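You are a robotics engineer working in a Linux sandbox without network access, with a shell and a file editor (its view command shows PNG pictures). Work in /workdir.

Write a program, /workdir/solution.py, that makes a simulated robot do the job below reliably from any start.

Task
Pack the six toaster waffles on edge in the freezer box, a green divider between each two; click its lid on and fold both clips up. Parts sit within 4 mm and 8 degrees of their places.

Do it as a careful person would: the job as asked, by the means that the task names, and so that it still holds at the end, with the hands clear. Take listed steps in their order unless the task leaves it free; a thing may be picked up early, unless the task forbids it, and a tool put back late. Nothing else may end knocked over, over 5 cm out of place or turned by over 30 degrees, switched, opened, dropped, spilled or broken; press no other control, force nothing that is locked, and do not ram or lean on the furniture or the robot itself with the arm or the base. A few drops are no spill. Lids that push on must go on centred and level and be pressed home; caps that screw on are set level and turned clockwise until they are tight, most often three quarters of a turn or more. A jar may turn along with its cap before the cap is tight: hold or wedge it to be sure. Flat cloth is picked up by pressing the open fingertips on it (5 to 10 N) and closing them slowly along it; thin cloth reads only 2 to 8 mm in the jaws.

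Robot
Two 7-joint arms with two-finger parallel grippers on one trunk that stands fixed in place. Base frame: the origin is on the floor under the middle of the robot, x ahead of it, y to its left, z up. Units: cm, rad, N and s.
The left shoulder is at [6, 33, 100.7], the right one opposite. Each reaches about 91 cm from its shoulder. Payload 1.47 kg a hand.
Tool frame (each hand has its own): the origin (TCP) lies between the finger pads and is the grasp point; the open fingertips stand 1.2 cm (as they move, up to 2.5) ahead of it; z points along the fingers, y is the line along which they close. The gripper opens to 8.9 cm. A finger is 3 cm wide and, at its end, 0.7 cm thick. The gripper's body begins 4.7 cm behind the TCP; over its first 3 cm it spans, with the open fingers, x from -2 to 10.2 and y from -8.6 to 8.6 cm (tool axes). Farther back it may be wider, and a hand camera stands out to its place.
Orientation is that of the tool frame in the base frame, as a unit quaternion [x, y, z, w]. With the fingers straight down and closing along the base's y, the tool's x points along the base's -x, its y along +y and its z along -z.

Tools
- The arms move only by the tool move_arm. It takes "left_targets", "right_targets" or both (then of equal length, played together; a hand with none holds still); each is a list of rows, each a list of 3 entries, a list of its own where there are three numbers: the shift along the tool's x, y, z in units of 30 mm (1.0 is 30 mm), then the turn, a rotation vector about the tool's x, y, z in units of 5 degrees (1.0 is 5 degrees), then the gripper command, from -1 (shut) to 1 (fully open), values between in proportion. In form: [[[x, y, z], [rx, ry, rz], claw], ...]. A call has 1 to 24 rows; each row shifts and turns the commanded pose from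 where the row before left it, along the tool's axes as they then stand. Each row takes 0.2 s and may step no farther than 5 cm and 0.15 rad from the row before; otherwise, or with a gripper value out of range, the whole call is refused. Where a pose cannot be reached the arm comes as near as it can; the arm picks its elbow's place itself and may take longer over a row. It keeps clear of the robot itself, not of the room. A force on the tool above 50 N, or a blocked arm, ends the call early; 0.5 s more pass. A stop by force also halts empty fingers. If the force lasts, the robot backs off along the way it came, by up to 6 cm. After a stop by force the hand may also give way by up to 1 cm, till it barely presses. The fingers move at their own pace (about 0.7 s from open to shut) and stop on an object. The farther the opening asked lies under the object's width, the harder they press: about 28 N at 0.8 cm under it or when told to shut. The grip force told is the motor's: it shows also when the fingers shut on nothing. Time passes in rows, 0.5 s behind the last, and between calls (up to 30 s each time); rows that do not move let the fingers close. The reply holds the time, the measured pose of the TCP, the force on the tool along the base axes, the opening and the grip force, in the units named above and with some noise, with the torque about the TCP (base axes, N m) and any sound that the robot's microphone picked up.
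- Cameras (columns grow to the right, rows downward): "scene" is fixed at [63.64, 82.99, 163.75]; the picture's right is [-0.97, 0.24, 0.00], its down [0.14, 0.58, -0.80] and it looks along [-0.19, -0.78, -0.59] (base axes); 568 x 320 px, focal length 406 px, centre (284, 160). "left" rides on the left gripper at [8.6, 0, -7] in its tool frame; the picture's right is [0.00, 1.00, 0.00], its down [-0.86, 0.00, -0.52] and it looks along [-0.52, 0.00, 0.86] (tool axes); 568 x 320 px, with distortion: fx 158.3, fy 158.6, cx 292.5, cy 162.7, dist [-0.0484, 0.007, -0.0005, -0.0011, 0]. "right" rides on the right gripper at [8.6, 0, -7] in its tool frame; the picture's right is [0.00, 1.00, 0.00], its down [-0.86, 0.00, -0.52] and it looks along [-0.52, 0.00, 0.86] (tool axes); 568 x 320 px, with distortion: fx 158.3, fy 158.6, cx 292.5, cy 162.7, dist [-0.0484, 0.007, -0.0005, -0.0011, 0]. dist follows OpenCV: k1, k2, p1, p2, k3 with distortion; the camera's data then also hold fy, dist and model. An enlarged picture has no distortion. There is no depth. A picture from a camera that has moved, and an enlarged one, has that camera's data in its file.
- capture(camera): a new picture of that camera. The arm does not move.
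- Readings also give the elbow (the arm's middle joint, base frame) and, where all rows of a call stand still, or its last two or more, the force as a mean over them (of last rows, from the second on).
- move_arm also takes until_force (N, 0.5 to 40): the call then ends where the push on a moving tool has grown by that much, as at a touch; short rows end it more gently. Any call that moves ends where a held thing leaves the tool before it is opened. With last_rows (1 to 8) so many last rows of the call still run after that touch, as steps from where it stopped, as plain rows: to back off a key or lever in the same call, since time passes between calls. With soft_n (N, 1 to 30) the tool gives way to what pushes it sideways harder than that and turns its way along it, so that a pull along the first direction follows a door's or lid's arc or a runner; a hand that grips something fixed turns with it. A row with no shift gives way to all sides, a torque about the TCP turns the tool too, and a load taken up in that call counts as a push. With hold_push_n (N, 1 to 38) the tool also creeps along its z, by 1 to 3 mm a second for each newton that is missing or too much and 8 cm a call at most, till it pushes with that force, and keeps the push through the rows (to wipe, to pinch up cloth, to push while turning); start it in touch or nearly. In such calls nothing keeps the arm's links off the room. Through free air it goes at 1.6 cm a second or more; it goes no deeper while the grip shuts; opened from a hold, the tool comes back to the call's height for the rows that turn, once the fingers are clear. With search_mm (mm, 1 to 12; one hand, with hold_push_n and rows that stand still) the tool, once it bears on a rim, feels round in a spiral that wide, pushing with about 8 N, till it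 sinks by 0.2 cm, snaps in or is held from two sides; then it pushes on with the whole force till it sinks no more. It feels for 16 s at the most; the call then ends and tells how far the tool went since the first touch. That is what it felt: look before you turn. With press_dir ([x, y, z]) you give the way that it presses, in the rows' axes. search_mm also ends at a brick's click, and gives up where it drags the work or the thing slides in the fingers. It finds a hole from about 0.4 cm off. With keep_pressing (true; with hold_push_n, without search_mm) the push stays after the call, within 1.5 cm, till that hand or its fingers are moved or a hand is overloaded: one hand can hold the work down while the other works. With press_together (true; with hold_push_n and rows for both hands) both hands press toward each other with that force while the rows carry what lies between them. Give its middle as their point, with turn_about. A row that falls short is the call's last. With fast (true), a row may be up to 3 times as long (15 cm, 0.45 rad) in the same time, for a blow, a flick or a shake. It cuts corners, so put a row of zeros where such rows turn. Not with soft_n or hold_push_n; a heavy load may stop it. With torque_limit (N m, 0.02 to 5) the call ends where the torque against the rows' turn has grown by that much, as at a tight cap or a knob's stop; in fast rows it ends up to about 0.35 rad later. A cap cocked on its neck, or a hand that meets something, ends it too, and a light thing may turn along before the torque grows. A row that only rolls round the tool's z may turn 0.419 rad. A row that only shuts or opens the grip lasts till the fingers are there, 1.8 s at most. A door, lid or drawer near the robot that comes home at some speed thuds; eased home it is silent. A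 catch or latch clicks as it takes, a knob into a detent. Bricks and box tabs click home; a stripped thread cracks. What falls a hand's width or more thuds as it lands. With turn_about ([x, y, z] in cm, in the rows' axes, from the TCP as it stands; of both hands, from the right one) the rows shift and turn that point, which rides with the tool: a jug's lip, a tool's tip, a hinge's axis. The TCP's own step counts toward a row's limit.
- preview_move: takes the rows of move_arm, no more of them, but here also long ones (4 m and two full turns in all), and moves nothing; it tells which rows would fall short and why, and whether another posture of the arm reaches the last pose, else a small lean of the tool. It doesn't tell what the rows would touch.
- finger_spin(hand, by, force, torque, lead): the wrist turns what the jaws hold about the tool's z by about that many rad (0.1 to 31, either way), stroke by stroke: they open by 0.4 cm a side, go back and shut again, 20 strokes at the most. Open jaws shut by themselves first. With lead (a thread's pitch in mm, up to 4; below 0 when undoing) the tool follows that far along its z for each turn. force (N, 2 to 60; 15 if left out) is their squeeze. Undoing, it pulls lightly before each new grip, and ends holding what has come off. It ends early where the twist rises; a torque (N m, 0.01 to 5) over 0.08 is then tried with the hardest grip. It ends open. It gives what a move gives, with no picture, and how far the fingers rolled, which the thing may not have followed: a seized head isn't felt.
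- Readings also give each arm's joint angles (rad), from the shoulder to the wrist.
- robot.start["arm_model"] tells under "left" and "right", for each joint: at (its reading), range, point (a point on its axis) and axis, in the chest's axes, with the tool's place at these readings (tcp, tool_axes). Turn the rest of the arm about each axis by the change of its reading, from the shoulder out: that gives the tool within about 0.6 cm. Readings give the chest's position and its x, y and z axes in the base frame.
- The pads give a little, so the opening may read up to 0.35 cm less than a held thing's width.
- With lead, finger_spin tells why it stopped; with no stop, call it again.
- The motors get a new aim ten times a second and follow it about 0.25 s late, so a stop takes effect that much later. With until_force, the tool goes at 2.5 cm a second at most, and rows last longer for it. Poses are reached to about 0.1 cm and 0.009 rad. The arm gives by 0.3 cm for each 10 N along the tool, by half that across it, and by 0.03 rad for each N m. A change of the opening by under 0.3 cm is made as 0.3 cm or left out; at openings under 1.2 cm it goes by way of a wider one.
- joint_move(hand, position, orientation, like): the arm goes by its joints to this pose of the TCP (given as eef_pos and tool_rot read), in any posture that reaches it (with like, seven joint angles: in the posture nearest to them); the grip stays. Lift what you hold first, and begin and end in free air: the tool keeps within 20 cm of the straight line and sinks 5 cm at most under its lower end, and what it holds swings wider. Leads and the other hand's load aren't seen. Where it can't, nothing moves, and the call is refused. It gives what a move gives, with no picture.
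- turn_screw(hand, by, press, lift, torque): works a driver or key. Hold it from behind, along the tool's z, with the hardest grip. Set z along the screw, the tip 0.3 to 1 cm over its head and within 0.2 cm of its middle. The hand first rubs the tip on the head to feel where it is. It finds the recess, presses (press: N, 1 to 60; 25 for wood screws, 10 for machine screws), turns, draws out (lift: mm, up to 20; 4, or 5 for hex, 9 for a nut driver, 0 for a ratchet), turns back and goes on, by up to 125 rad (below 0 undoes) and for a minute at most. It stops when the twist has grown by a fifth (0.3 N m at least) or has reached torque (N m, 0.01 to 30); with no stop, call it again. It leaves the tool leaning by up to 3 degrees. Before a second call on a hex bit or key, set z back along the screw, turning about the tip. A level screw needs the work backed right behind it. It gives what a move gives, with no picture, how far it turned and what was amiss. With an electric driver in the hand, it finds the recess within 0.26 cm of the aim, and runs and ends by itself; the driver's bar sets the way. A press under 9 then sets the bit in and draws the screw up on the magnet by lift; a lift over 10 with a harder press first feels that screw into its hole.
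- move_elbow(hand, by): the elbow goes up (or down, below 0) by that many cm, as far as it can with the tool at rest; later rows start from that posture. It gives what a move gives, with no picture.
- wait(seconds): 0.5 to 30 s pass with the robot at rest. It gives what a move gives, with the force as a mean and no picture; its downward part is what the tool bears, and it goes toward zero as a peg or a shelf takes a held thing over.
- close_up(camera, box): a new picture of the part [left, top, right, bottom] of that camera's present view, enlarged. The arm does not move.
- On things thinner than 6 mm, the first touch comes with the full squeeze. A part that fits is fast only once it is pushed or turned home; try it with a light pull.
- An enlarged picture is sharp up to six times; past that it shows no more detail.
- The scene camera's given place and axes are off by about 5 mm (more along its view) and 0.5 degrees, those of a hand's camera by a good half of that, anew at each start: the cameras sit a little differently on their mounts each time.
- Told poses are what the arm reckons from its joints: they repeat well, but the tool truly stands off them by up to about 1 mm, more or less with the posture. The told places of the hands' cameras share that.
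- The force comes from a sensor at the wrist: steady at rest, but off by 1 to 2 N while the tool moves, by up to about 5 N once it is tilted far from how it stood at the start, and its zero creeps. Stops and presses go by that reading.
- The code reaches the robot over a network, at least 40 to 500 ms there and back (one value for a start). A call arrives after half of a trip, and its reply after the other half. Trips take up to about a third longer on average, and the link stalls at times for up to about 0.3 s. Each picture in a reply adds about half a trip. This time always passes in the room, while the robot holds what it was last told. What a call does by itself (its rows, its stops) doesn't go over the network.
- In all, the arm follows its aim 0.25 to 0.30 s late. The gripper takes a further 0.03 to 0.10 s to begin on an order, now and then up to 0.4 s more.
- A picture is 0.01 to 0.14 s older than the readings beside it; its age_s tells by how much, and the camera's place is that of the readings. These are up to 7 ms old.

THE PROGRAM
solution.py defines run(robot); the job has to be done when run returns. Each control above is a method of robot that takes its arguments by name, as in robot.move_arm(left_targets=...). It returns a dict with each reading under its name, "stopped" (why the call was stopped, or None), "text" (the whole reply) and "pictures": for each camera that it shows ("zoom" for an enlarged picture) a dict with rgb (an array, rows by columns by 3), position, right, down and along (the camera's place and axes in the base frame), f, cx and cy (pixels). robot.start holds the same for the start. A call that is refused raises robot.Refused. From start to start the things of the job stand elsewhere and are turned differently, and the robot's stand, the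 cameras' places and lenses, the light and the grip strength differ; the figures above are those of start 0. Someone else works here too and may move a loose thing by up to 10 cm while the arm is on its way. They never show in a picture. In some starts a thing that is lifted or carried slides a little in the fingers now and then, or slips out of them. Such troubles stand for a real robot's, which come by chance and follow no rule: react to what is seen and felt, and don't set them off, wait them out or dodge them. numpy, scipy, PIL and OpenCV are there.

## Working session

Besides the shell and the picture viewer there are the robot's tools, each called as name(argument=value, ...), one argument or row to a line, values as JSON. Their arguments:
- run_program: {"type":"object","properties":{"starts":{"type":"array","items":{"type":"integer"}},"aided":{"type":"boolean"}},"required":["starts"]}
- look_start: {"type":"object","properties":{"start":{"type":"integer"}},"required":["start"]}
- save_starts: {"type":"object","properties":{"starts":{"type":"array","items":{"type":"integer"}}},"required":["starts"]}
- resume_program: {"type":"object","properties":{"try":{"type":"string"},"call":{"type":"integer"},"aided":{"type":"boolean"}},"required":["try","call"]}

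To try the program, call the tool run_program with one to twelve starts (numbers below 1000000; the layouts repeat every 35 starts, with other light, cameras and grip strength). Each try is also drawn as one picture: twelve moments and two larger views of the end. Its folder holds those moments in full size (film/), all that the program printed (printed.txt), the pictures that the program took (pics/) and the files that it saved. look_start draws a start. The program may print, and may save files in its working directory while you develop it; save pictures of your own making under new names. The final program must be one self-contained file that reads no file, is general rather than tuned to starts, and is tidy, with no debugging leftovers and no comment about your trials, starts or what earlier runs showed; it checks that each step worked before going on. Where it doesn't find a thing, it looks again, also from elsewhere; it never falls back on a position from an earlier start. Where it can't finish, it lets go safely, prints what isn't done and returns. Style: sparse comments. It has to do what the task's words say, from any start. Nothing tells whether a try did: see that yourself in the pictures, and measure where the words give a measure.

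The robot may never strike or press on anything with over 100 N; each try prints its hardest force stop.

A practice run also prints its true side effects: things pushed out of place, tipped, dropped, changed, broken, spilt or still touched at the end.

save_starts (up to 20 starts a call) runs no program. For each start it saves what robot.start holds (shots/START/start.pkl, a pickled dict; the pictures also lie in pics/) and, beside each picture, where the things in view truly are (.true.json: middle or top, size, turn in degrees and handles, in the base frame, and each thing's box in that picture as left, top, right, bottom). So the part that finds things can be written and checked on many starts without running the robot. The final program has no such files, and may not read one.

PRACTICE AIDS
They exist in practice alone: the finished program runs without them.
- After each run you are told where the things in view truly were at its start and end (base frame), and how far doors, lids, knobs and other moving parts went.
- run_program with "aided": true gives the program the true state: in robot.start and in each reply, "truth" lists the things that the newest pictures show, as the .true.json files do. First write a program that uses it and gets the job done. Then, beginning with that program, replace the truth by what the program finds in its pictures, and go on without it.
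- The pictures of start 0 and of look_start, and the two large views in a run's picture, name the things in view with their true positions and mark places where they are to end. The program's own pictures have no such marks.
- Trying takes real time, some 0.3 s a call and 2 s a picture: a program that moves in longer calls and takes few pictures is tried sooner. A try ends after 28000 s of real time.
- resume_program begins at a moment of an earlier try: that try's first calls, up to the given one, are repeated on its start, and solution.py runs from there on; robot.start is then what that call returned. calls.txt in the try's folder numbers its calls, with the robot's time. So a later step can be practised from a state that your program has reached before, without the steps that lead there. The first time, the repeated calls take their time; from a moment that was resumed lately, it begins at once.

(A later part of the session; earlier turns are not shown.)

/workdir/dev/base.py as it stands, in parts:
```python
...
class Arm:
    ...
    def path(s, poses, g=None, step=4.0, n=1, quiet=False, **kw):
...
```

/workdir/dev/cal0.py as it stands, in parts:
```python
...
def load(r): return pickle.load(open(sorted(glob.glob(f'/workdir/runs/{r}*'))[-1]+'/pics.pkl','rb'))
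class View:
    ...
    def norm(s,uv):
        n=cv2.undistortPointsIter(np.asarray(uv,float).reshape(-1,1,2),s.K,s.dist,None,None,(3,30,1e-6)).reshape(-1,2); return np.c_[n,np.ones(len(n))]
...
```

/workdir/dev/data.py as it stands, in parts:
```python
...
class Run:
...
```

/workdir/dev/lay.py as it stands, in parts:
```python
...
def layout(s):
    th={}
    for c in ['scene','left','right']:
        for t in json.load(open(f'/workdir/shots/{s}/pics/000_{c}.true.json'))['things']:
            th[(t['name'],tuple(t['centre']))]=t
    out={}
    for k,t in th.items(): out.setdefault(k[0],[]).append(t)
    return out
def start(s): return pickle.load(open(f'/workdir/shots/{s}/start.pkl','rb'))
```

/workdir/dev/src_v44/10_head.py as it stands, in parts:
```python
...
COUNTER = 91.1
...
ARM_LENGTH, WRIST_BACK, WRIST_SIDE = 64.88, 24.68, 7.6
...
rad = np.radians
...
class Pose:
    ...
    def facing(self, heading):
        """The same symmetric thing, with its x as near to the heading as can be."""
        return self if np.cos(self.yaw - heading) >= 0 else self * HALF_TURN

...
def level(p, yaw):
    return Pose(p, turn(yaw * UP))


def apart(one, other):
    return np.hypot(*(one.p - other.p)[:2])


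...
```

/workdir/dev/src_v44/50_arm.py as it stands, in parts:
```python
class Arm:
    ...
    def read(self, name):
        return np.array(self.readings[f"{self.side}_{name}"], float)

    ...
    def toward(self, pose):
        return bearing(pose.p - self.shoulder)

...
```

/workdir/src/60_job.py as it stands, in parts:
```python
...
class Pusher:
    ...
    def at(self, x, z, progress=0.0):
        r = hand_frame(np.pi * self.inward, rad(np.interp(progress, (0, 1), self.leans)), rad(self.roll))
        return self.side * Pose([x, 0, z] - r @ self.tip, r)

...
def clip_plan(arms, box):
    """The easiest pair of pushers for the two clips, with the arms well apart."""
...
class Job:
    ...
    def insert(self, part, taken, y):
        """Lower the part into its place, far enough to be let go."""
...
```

View /workdir/runs/044_start3077/film.png

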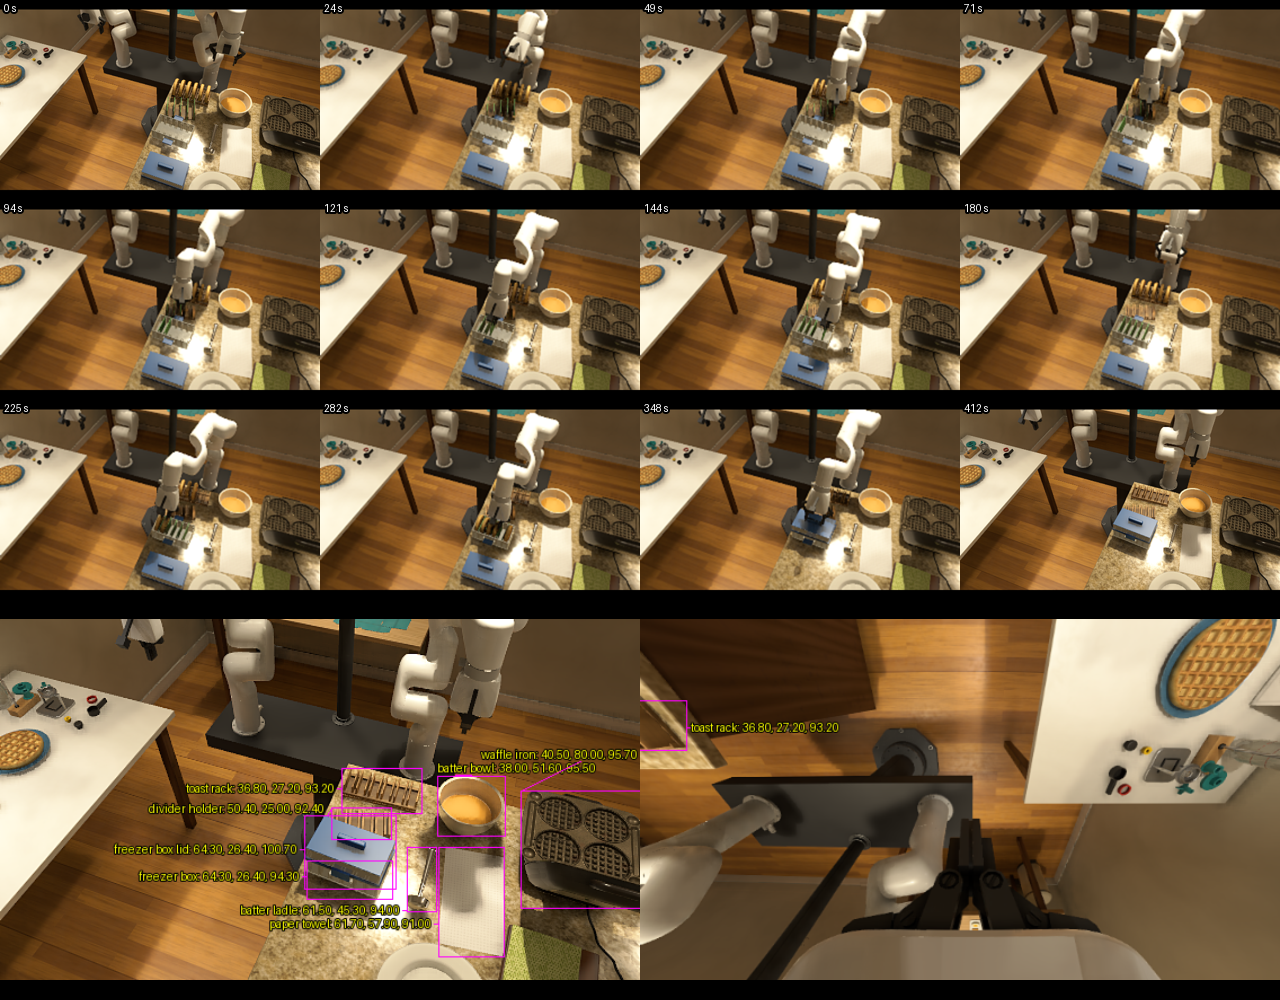

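```bash
cd /workdir && python - <<'E'
import sys; sys.path.insert(0,'dev')
from data import *
import os
for d in sorted(glob.glob('runs/*')):
    if not os.path.exists(d+'/log.pkl'): continue
    if int(d.split('/')[1][:3])<20: continue
    try: r=Run(d.split('/')[1])
    except Exception as e: print(d,e); continue
    first={}
    for e in r.log:
        if e.get('call') and e.get('rep'):
            for t in e['rep'].get('truth') or []:
                n=t['name']
                if any(k in n for k in ('waffle','divider','box','rack')) and 'iron' not in n: continue
                c=np.array(t.get('centre') or t.get('top')); 
                if n not in first: first[n]=[c,t.get('yaw'),False]
                elif not first[n][2] and (np.linalg.norm(c-first[n][0])>.12 or abs((t.get('yaw') or 0)-(first[n][1] or 0))>1.5):
                    first[n][2]=True; print(d,e['n'],n,first[n][0],first[n][1],c,t.get('yaw'))
E
python - <<'E'
import cv2,glob,numpy as np
F=sorted(glob.glob('/workdir/runs/044_start3077/film/*.png'))
ims=[cv2.imread(f) for f in F]; print(ims[0].shape)
h,w=ims[0].shape[:2]; s=w/320
x0,x1,y0,y1=[int(v*s) for v in (212,258,75,114)]
g=[cv2.cvtColor(i[y0:y1,x0:x1],cv2.COLOR_BGR2GRAY).astype(np.float32) for i in ims]
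for f,a in zip(F,g): print(f[-12:],np.round(cv2.phaseCorrelate(g[1],a)[0],2))
E
```

```text
runs/020_start148 220 batter ladle [72.  -7.9 94. ] -45.0 [72.  -8.1 94. ] -43.0
(400, 640, 3)
lm/00_0s.png [-0.1  -0.03]
m/01_24s.png [0. 0.]
m/02_49s.png [0.08 0.01]
m/03_71s.png [-0.02  0.07]
m/04_94s.png [-0.01  0.06]
/05_121s.png [ 0.09 -0.03]
/06_144s.png [-0.   -0.21]
/07_180s.png [ 0.01 -0.  ]
/08_225s.png [ 0.1  -0.04]
/09_282s.png [ 0.08 -0.04]
/10_348s.png [ 0.09 -0.  ]
/11_412s.png [ 0.1  -0.34]
```

```bash
cd /workdir && cat dev/plain.py && ls runs/044_start3077/pics | tail -50 | tr '\n' ' ' && python - <<'E'
import glob,json,numpy as np
d='runs/044_start3077/pics'
F=sorted(glob.glob(d+'/*.json'),key=lambda f:int(f.split('/')[-1].split('_')[0]))
for f in F[-45:]:
    j=json.load(open(f))
    if 'position' in j: print(f.split('/')[-1],np.round(j['position'],1),np.round(j['along'],2))
E
```

```text
exec(open('/workdir/dev/env.py').read())
CAM=Pose([8.6,0,-7],Rotation.from_matrix(np.column_stack([[0,1,0],[-.855,0,-.52],[-.52,0,.855]])).as_matrix())
class Plain:
    """Pictures of a run without logs, by call number."""
    def __init__(s,name):
        d=f'/workdir/runs/{name}'; C=[int(l.split()[0]) for l in open(d+'/calls.txt') if l.split()[-1] in('capture','close_up')]
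        F=[f for f in sorted(glob.glob(d+'/pics/*.png'),key=lambda f:int(f.split('/')[-1].split('_')[0])) if '/000_' not in f]
        s.f=dict(zip(C,F)); s.calls=C; V=[View(pic(s.f[c])) for c in C[1:5]]
        s.mount=mount_error(V,[v.told*CAM.inverse() for v in V])
    def view(s,c):
        p=pic(s.f[c]); T=View(p).told*CAM.inverse()
        return View(p,s.mount,[] if 'zoom' in s.f[c] else [T(x) for x in hand_shape(8.87)])
217_zoom.json 217_zoom.png 219_zoom.json 219_zoom.png 224_zoom.json 224_zoom.png 231_zoom.json 231_zoom.png 233_zoom.json 233_zoom.png 238_zoom.json 238_zoom.png 245_zoom.json 245_zoom.png 247_zoom.json 247_zoom.png 249_zoom.json 249_zoom.png 253_zoom.json 253_zoom.png 258_left.json 258_left.png 260_left.json 260_left.png 262_left.json 262_left.png 264_left.json 264_left.png 266_left.json 266_left.png 268_left.json 268_left.png 271_zoom.json 271_zoom.png 273_zoom.json 273_zoom.png 276_zoom.json 276_zoom.png 278_zoom.json 278_zoom.png 280_zoom.json 280_zoom.png 294_zoom.json 294_zoom.png 319_zoom.json 319_zoom.png 321_zoom.json 321_zoom.png 326_left.json 326_left.png 130_zoom.json [ 58.2  20.  112.4] [-0.26 -0.08 -0.96]
135_zoom.json [ 71.2  28.6 116.4] [-0.28  0.01 -0.96]
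145_zoom.json [ 71.4  28.5 112.1] [-0.28  0.01 -0.96]
147_left.json [ 37.3  14.7 123.8] [-0.12  0.07 -0.99]
149_left.json [ 35.5  23.2 123.8] [-0.14  0.05 -0.99]
152_left.json [ 33.5  32.  123.9] [-0.14  0.01 -0.99]
154_left.json [ 37.3  17.6 123.8] [-0.14  0.07 -0.99]
156_left.json [ 36.9  26.8 123.8] [-0.14  0.03 -0.99]
158_left.json [ 36.4  36.1 123.9] [-0.14 -0.02 -0.99]
160_zoom.json [ 42.8  32.7 115.8] [-0.28 -0.   -0.96]
166_zoom.json [ 70.8  17.8 122.9] [-0.28  0.01 -0.96]
173_zoom.json [ 70.8  17.9 115.4] [-0.28  0.01 -0.96]
175_zoom.json [ 42.7  36.6 115.9] [-0.28 -0.   -0.96]
181_zoom.json [ 71.   20.9 122.8] [-0.28  0.01 -0.96]
188_zoom.json [ 70.9  20.9 115.6] [-0.28  0.01 -0.96]
190_zoom.json [ 42.8  29.1 115.9] [-0.28 -0.01 -0.96]
195_zoom.json [ 71.1  23.9 122.8] [-0.28  0.02 -0.96]
202_zoom.json [ 71.1  23.9 115.5] [-0.28  0.02 -0.96]
204_zoom.json [ 42.8  25.4 115.9] [-0.28 -0.01 -0.96]
210_zoom.json [ 71.6  33.4 122.8] [-0.28  0.01 -0.96]
217_zoom.json [ 71.5  33.2 115.5] [-0.28  0.01 -0.96]
219_zoom.json [ 42.9  21.7 115.8] [-0.28 -0.   -0.96]
224_zoom.json [ 71.3  27.1 122.8] [-0.28  0.01 -0.96]
231_zoom.json [ 71.2  27.  115.6] [-0.28  0.02 -0.96]
233_zoom.json [ 42.9  18.1 115.9] [-0.27 -0.01 -0.96]
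238_zoom.json [ 71.3  30.1 122.9] [-0.28  0.01 -0.96]
245_zoom.json [ 71.3  30.1 115.6] [-0.28  0.01 -0.96]
247_zoom.json [ 69.8  25.6 120.1] [-0.11  0.   -0.99]
249_zoom.json [ 89.2  29.2 112.1] [-0.02  0.   -1.  ]
253_zoom.json [ 89.4  28.8 109. ] [-0.02  0.   -1.  ]
258_left.json [ 78.3  19.9 123.8] [-0.14  0.03 -0.99]
260_left.json [ 78.4  28.4 123.8] [-0.15  0.01 -0.99]
262_left.json [ 78.4  36.9 123.8] [-0.14 -0.01 -0.99]
264_left.json [ 79.7  21.4 124.2] [-0.04  0.01 -1.  ]
266_left.json [ 79.8  29.4 124. ] [-0.04  0.01 -1.  ]
268_left.json [ 79.8  37.7 124.1] [-0.04 -0.   -1.  ]
271_zoom.json [ 69.8  25.7 120.1] [-0.11  0.01 -0.99]
273_zoom.json [ 86.5  29.4 111.9] [-0.02 -0.   -1.  ]
276_zoom.json [ 86.5  29.4 109. ] [-0.02 -0.   -1.  ]
278_zoom.json [ 53.8  26.6 120.9] [-0.02 -0.   -1.  ]
280_zoom.json [ 68.8  25.7 121.1] [-0.02  0.   -1.  ]
294_zoom.json [ 68.6  25.6 119.6] [ 0. -0. -1.]
319_zoom.json [ 79.9  29.9 115.3] [-0.48 -0.35 -0.81]
321_zoom.json [ 42.9  21.8 111.2] [ 0.71  0.49 -0.51]
326_left.json [ 69.4  25.5 125.8] [-0.14  0.02 -0.99]
```

```bash
cd /workdir && cat dev/t_plan.py | head -40; cat dev/env.py
```

```text
import sys,glob; sys.path.insert(0,'/workdir/dev'); import lay
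for f in sorted(glob.glob('/workdir/src/*.py')): exec(compile(open(f).read(),f,'exec'))
class R: pass
for s in range(35):
    r=R(); r.start=lay.start(s); L=lay.layout(s); j=Job(r)
    g=lambda n:[level([*t['centre'][:2],COUNTER],rad(t['yaw'])) for t in L[n]]
    j.lid=g('freezer box lid')[0]; j.arms.sort(key=lambda a:apart(j.lid,Pose(a.shoulder))); j.arm=j.arms[0]; j.box=g('freezer box')[0]; j.box=j.box.facing(j.arm.toward(j.box))
    try:
        P=clip_plan(j.arms,j.box); gap=min(np.linalg.norm(a.forearm - b.forearm[-1], axis=1).min() for a, b in (P, P[::-1]))
        print(s,j.box.p[:2],round(np.degrees(j.box.yaw)),[(p.arm.side[0],p.inward,p.leans,p.roll) for p in P],round(gap),'holder',np.round(j.box.inverse()(np.mean([d.p for d in g('divider')],0))[:2]))
    except Stuck as e: print(s,e)
import sys,time,warnings; sys.path.insert(0,'/workdir/dev')
from data import *
for f in sorted(glob.glob('/workdir/src/[1-4]*.py')): exec(compile(open(f).read(),f,'exec'))
MF='/workdir/dev/%s.pkl'%os.environ.get('M','mounts')
MOUNTS=pickle.load(open(MF,'rb')) if os.path.exists(MF) else {}
def true(e,name): return [level(np.add(t['centre'],[0,0,.1]),rad(t['yaw'])) for t in e['truth'] if t['name']==name]
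def mount(r,side):
    if (r.name,side) not in MOUNTS:
        N=r.notes('calib',side=side)
        if not N: return None
        N=r.notes('overview',side=side)[:1]+N
        m=mount_error([View(r.pic(e)) for e in N],[Pose(e['p'],e['r']) for e in N])
        MOUNTS[r.name,side]=(m.p,m.r); pickle.dump(MOUNTS,open(MF,'wb'))
    return Pose(*MOUNTS[r.name,side])
def view(r,e):
    T=Pose(e['p'],e['r']); return View(r.pic(e),Pose(*e['mount']) if 'mount' in e else mount(r,e['side']),[T(s) for s in hand_shape(e['opening'])])
def draw(v,model,pose,S=1,width=.25):
    im=cv2.resize((255*(v.rgb/255)**.7).astype(np.uint8),None,fx=S,fy=S,interpolation=cv2.INTER_CUBIC)
    rows=model(pose.inverse()(v.pose.p)); f,p=trace(v,rows,pose,width)
    for pts,c in((rows[:,:3],(255,0,0)),(p[f],(0,255,255))):
        for q in (v.project(pose(pts))+.5)*S-.5: cv2.circle(im,tuple(np.clip(np.round(q),-99,9999).astype(int)),1,c,-1)
    return im
```

```bash
cd /workdir && cat > dev/t_bowl.py <<'E'
import sys,glob; sys.path.insert(0,'/workdir/dev'); import lay
for f in sorted(glob.glob('/workdir/src/*.py')): exec(compile(open(f).read(),f,'exec'))
class R: pass
for s in range(35):
  for dyaw in (-8,-4,0,4,8):
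    r=R(); r.start=lay.start(s); L=lay.layout(s); j=Job(r)
    g=lambda n:[level([*t['centre'][:2],COUNTER],rad(t['yaw'])) for t in L[n]]
    j.lid=g('freezer box lid')[0]; j.arms.sort(key=lambda a:apart(j.lid,Pose(a.shoulder))); j.arm=j.arms[0]; j.box=g('freezer box')[0]*level([0,0,0],rad(dyaw)); j.box=j.box.facing(j.arm.toward(j.box))
    if s==32 and dyaw==0: j.box=level([65,25.7,COUNTER],rad(-3))
    if 'batter bowl' not in L: continue
    b=L['batter bowl'][0]
    try: P=clip_plan(j.arms,j.box)
    except Stuck as e: print(s,dyaw,e); continue
    out=[]
    for p in P:
        best=99
        for T in (p.at(9.7,4.2),p.shut):
            for q in np.linspace(T([0,0,-5]),T([0,0,-32]),12):
                h=max(np.hypot(*(q-b['centre'])[:2])-b['size'][0]/2,0); v=max(q[2]-b['centre'][2]-b['size'][2]/2,0)
                best=min(best,np.hypot(h,v))
        out.append((p.arm.side[0],p.inward,p.leans,p.roll,round(best,1),np.round(p.at(9.7,4.2)([0,0,-WRIST_BACK])).tolist()))
    if min(o[4] for o in out)<14 or (s==32 and dyaw==0): print(s,dyaw,b['size'],out)
E
python dev/t_bowl.py
```

```text
10 -8 [17.6, 17.2, 9.1] [('r', 0, (0, 0), 0, np.float64(36.5), [64.0, -31.0, 122.0]), ('l', 1, (35, 35), 0, np.float64(11.6), [53.0, 5.0, 117.0])]
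10 -4 [17.6, 17.2, 9.1] [('r', 0, (0, 0), 0, np.float64(36.4), [65.0, -31.0, 122.0]), ('l', 1, (35, 35), 0, np.float64(12.1), [51.0, 4.0, 117.0])]
10 0 [17.6, 17.2, 9.1] [('r', 0, (0, 0), 0, np.float64(36.3), [65.0, -31.0, 122.0]), ('l', 1, (35, 35), 0, np.float64(12.7), [49.0, 4.0, 117.0])]
10 4 [17.6, 17.2, 9.1] [('r', 0, (0, 0), 0, np.float64(36.1), [66.0, -30.0, 122.0]), ('l', 1, (35, 35), 0, np.float64(13.5), [48.0, 3.0, 117.0])]
12 -8 [17.6, 17.2, 9.1] [('r', 0, (0, 0), 0, np.float64(36.6), [71.0, -24.0, 122.0]), ('l', 1, (35, 35), 0, np.float64(12.7), [57.0, 11.0, 117.0])]
12 -4 [17.6, 17.2, 9.1] [('r', 0, (10, 0), 0, np.float64(36.4), [70.0, -19.0, 122.0]), ('l', 1, (35, 35), 0, np.float64(13.4), [55.0, 10.0, 117.0])]
14 -4 [17.6, 17.2, 9.1] [('r', 0, (0, 0), 0, np.float64(36.4), [68.0, -44.0, 122.0]), ('l', 1, (35, 35), -25, np.float64(13.1), [49.0, -10.0, 115.0])]
14 4 [17.6, 17.2, 9.1] [('r', 0, (0, 0), 0, np.float64(35.8), [69.0, -43.0, 122.0]), ('l', 1, (35, 35), -35, np.float64(12.5), [48.0, -9.0, 113.0])]
14 8 [17.6, 17.2, 9.1] [('r', 0, (0, 0), 0, np.float64(35.5), [69.0, -42.0, 122.0]), ('l', 1, (35, 35), -35, np.float64(13.6), [46.0, -10.0, 113.0])]
19 -4 [17.6, 17.2, 9.1] [('r', 0, (0, 0), 0, np.float64(39.9), [59.0, -38.0, 122.0]), ('l', 1, (35, 35), 0, np.float64(13.9), [56.0, -1.0, 117.0])]
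19 0 [17.6, 17.2, 9.1] [('r', 0, (0, 0), 0, np.float64(39.9), [60.0, -38.0, 122.0]), ('l', 1, (35, 35), 0, np.float64(13.8), [55.0, -1.0, 117.0])]
19 4 [17.6, 17.2, 9.1] [('r', 0, (0, 0), 0, np.float64(39.9), [61.0, -38.0, 122.0]), ('l', 1, (35, 35), 0, np.float64(13.9), [53.0, -1.0, 117.0])]
20 -8 [17.6, 17.2, 9.1] [('r', 0, (0, 0), 0, np.float64(36.5), [71.0, -41.0, 122.0]), ('l', 1, (45, 45), 0, np.float64(11.9), [50.0, -6.0, 113.0])]
26 -4 [17.6, 17.2, 9.1] [('r', 0, (0, 0), 0, np.float64(38.5), [69.0, -39.0, 122.0]), ('l', 1, (45, 45), 0, np.float64(13.8), [46.0, -5.0, 113.0])]
27 -8 [17.6, 17.2, 9.1] [('r', 0, (0, 0), 0, np.float64(38.9), [66.0, -40.0, 122.0]), ('l', 1, (35, 35), 0, np.float64(13.2), [56.0, -4.0, 117.0])]
27 -4 [17.6, 17.2, 9.1] [('r', 0, (0, 0), 0, np.float64(38.8), [67.0, -40.0, 122.0]), ('l', 1, (35, 35), 0, np.float64(13.5), [54.0, -5.0, 117.0])]
30 -8 [17.6, 17.2, 9.1] [('r', 0, (0, 0), 0, np.float64(36.4), [70.0, -30.0, 122.0]), ('l', 1, (35, 35), 0, np.float64(13.6), [49.0, 2.0, 117.0])]
32 0 [17.6, 17.2, 9.1] [('l', 0, (20, 4), -25, np.float64(30.1), [67.0, 37.0, 119.0]), ('r', 0, (0, -12), -45, np.float64(25.3), [53.0, 7.0, 114.0])]
34 -8 [17.6, 17.2, 9.1] [('r', 0, (0, 0), 0, np.float64(34.6), [71.0, -41.0, 122.0]), ('l', 1, (35, 35), -35, np.float64(12.3), [48.0, -9.0, 113.0])]
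```

```bash
cd /workdir; cat dev/spy.py | head -60; python - <<'E'
import sys; sys.path.insert(0,'dev')
from data import *
import os
rows=[]
for d in sorted(glob.glob('runs/*')):
    if not os.path.exists(d+'/log.pkl'): continue
    if int(d.split('/')[1][:3])<20: continue
    r=Run(d.split('/')[1])
    E=[(e['rep'][s+'_elbow'][2],s,e['n'],e['rep'][s+'_elbow'],e['rep'][s+'_eef_pos']) for e in r.log if e.get('call') and e.get('rep') for s in('left','right') if s+'_elbow' in e['rep']]
    if E: rows.append((min(E),d,int(d.split('start')[1])%35,max(e[2] for e in E)))
rows.sort(key=lambda x:x[0][0])
print(len(rows))
for x in rows[:25]: print(x)
E
```

```text
import pickle, time
np.set_printoptions(precision=2, suppress=True, linewidth=200)
class Spy:
    """Logs every call to log.txt and log.pkl."""
    def __init__(s, robot):
        s.r = robot; s.start = robot.start; s.Refused = robot.Refused; s.log = []; s.n = 0; s.npic = 0
        s.truth = robot.start.get('truth'); s.f = open('log.txt', 'w'); s.last = robot.start
    def note(s, *a, **data):
        s.f.write('# ' + ' '.join(str(x) for x in a) + '\n'); s.f.flush()
        if data: s.log.append(dict(note=a[0], pic=s.npic-1, truth=s.truth, **data))
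    def close(s):
        pickle.dump(s.log, open('log.pkl', 'wb')); s.f.close()
    def __getattr__(s, name):
        def call(**kw):
            rep = getattr(s.r, name)(**kw); s.n += 1
            if rep.get('pictures'):
                s.truth = rep.get('truth'); s.npic += 1
                s.f.write(f"{s.n} {name} {kw} pic {s.npic-1}\n")
            elif 'time_s' in rep:
                s.last = rep
                for h in ('left', 'right'):
                    if h+'_targets' in kw or kw.get('hand') == h:
                        s.f.write(f"{s.n} t{rep['time_s']} {name[:5]} {h[0]} n{len(kw.get(h+'_targets',[]))} p{rep[h+'_eef_pos']} F{rep[h+'_force']} o{rep[h+'_opening']}/{rep[h+'_grip_force']} q{np.round(rep[h+'_joint angles'],1).tolist()} {rep.get('heard') or ''} {'STOP '+rep['stopped'][8:110] if rep['stopped'] else ''}\n")
            else: s.f.write(f"{s.n} {name} {rep['text'][:300]}\n")
            s.log.append(dict(call=name, n=s.n, pic=s.npic-1 if rep.get('pictures') else None, kw={k: v for k, v in kw.items() if 'targets' not in k}, rep={k: v for k, v in rep.items() if k not in ('pictures', 'text')}))
            return rep
        return call
103
((103.5, 'right', 235, [-10.32, -57.7, 103.5], [6.23, -30.03, 114.08]), 'runs/042_start5039', 34, 293)
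((105.8, 'right', 263, [-4.72, -5.69, 105.8], [32.59, -17.21, 106.9]), 'runs/023_start2029', 34, 323)
((106.08, 'right', 157, [-10.81, -56.98, 106.08], [13.81, -28.34, 113.94]), 'runs/023_start2031', 1, 455)
((107.21, 'right', 162, [-4.2, -5.78, 107.21], [37.19, -3.05, 102.36]), 'runs/028_start3031', 21, 256)
((107.59, 'right', 130, [-3.39, -5.6, 107.59], [38.56, -15.41, 102.41]), 'runs/042_start5095', 20, 240)
((109.41, 'right', 209, [31.9, -44.81, 109.41], [89.33, -33.8, 98.59]), 'runs/026_start2103', 3, 253)
((110.28, 'left', 686, [34.09, 35.0, 110.28], [76.0, 26.35, 100.18]), 'runs/020_start1082', 32, 695)
((110.69, 'left', 255, [34.0, 34.68, 110.69], [74.33, 26.16, 100.11]), 'runs/029_start2132', 32, 281)
((111.5, 'right', 129, [-3.02, -6.69, 111.5], [40.87, -6.71, 102.39]), 'runs/026_start2102', 2, 243)
((112.11, 'right', 209, [13.31, -6.51, 112.11], [57.75, 15.01, 106.72]), 'runs/029_start2143', 8, 286)
((112.58, 'right', 186, [32.31, -25.7, 112.58], [81.85, -40.45, 98.99]), 'runs/020_start107', 2, 229)
((113.19, 'right', 192, [32.19, -26.18, 113.19], [85.15, -39.63, 99.06]), 'runs/028_start3023', 13, 240)
((114.01, 'right', 239, [32.6, -31.11, 114.01], [72.7, -23.28, 100.31]), 'runs/020_start1062', 12, 244)
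((114.09, 'left', 244, [29.8, 21.31, 114.09], [74.46, -13.99, 107.62]), 'runs/026_start2108', 8, 252)
((114.31, 'right', 238, [32.39, -30.81, 114.31], [73.2, -25.93, 100.33]), 'runs/029_start2124', 24, 248)
((114.59, 'left', 233, [30.21, 22.61, 114.59], [74.45, -13.96, 99.19]), 'runs/020_start148', 8, 241)
((114.81, 'right', 183, [31.69, -38.11, 114.81], [89.31, -33.86, 98.58]), 'runs/020_start1053', 3, 227)
((115.01, 'right', 184, [31.9, -29.91, 115.01], [85.03, -39.3, 98.9]), 'runs/021_start2008', 13, 225)
((115.19, 'right', 95, [-17.9, -43.19, 115.19], [24.65, -24.47, 113.99]), 'runs/021_start2009', 14, 226)
((115.21, 'right', 107, [-19.41, -38.3, 115.21], [24.94, -24.33, 113.91]), 'runs/042_start5054', 14, 250)
((115.4, 'right', 321, [19.88, -11.2, 115.4], [54.39, 18.03, 111.25]), 'runs/021_start2004', 9, 331)
((115.59, 'right', 275, [31.6, -30.2, 115.59], [72.83, -25.96, 100.29]), 'runs/020_start1074', 24, 283)
((115.88, 'right', 195, [29.81, -23.61, 115.88], [82.46, -36.54, 99.07]), 'runs/029_start2131', 31, 241)
((115.89, 'right', 252, [30.7, -26.11, 115.89], [71.93, -28.44, 100.38]), 'runs/022_start2026', 31, 260)
((116.1, 'right', 51, [19.0, -54.9, 116.1], [71.51, -29.13, 100.86]), 'runs/032_start2003', 8, 100)
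```

```bash
cd /workdir; md5sum solution.py dev/final_v44.py runs/044_start3081/solution.py; echo "--- file/debug use:"; grep -nE "open\(|pickle|truth|imwrite|Spy|\.save|np\.load|sleep" solution.py; echo "--- prints:"; grep -n "print(" solution.py; echo "--- comments:"; grep -n "#" solution.py; python -m pyflakes solution.py 2>&1 | head; echo "--- 3072:"; awk '{printf "%s:%s ", $1, substr($4,1,2)} END{print ""}' runs/044_start3072/calls.txt | cut -c1-1100
```

```text
1eb60d529dffe360edd6f120591bb072  solution.py
1eb60d529dffe360edd6f120591bb072  dev/final_v44.py
1eb60d529dffe360edd6f120591bb072  runs/044_start3081/solution.py
--- file/debug use:
648:    def sees_clip_open(self):
1084:        return shut and not any(pusher.sees_clip_open() for pusher in plan)
--- prints:
925:            print(f"Trying again: a {part.name} did not reach its place")
949:            print("Trying again:", setback)
1096:                print("Trying again:", setback)
1121:        print("Done: the box is packed, its lid is on and both clips are up.")
1123:        print(f"Stopped: {trouble}. Not done: {', '.join(name for name, _ in steps)}.")
--- comments:
12:# Sizes in cm. A thing's x runs across the box or rack, its y along it.
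21:# Extra height on the way, for a part that has slid down in the fingers.
26:# The counter's green over its red, and the log level at which a colour saturates.
28:# Weights on a picture's tones under which a thing stands out from its ground by about 1.
38:# How freely a fit may shift and turn a thing.
41:# A narrow first pass centres the model on a thin part before its ends are sought.
44:# Tilt, shift and rise of a divider that has fallen into its slot: on the rim, on a corner, on end.
47:# A fingertip's way up a clip: its distance from the box's middle and the share of its rise.
263:    # Seen along a side, the blue rim below merges with the top.
284:            # The end away from the camera is the crisper one, and counts for more.
613:    # Leaning far over a divider, the gripper's body would reach down to the waffles behind it.
649:        # With the camera on the outer side, the fingers hide the clip till the hand has risen.
903:                # The hand cannot turn it level in one go, so it is first stood on a corner.
931:        # A waffle that slips on its way may drop into any free place.
1080:        # Two clicks at once sound as one; then the width between the fingertips tells.
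python3.13: No module named pyflakes
--- 3072:
1:mo 2:mo 3:mo 4:ca 5:mo 6:mo 7:ca 8:mo 9:ca 10:mo 11:ca 12:mo 13:ca 14:mo 15:ca 16:mo 17:ca 18:mo 19:ca 20:mo 21:ca 22:mo 23:ca 24:mo 25:ca 26:mo 27:ca 28:mo 29:ca 30:mo 31:ca 32:mo 33:cl 34:mo 35:mo 36:mo 37:mo 38:cl 39:mo 40:mo 41:mo 42:mo 43:mo 44:mo 45:mo 46:cl 47:mo 48:cl 49:mo 50:mo 51:mo 52:mo 53:cl 54:mo 55:mo 56:mo 57:mo 58:mo 59:mo 60:mo 61:cl 62:mo 63:cl 64:mo 65:mo 66:mo 67:mo 68:cl 69:mo 70:mo 71:mo 72:mo 73:mo 74:mo 75:mo 76:cl 77:mo 78:cl 79:mo 80:mo 81:mo 82:mo 83:cl 84:mo 85:mo 86:mo 87:mo 88:mo 89:mo 90:mo 91:cl 92:mo 93:cl 94:mo 95:mo 96:mo 97:mo 98:cl 99:mo 100:mo 101:mo 102:mo 103:mo 104:mo 105:mo 106:cl 107:mo 108:ca 109:mo 110:ca 111:mo 112:ca 113:mo 114:cl 115:mo 116:mo 117:mo 118:mo 119:mo 120:ca 121:mo 122:ca 123:mo 124:ca 125:mo 126:cl 127:mo 128:mo 129:mo 130:mo 131:cl 132:mo 133:mo 134:mo 135:mo 136:mo 137:cl 138:mo 139:cl 140:mo 141:mo 142:mo 143:mo 144:cl 145:mo 146:mo 147:mo 148:mo 149:mo 150:cl 151:mo 152:cl 153:mo 154:mo 155:mo 156:mo 157:cl 158:mo 159:mo 160:mo 161:mo 162:mo 163:cl 164:mo 165:cl 166:mo 167:mo 168:mo 169:mo 170:cl 171:mo 172:mo 173:
```

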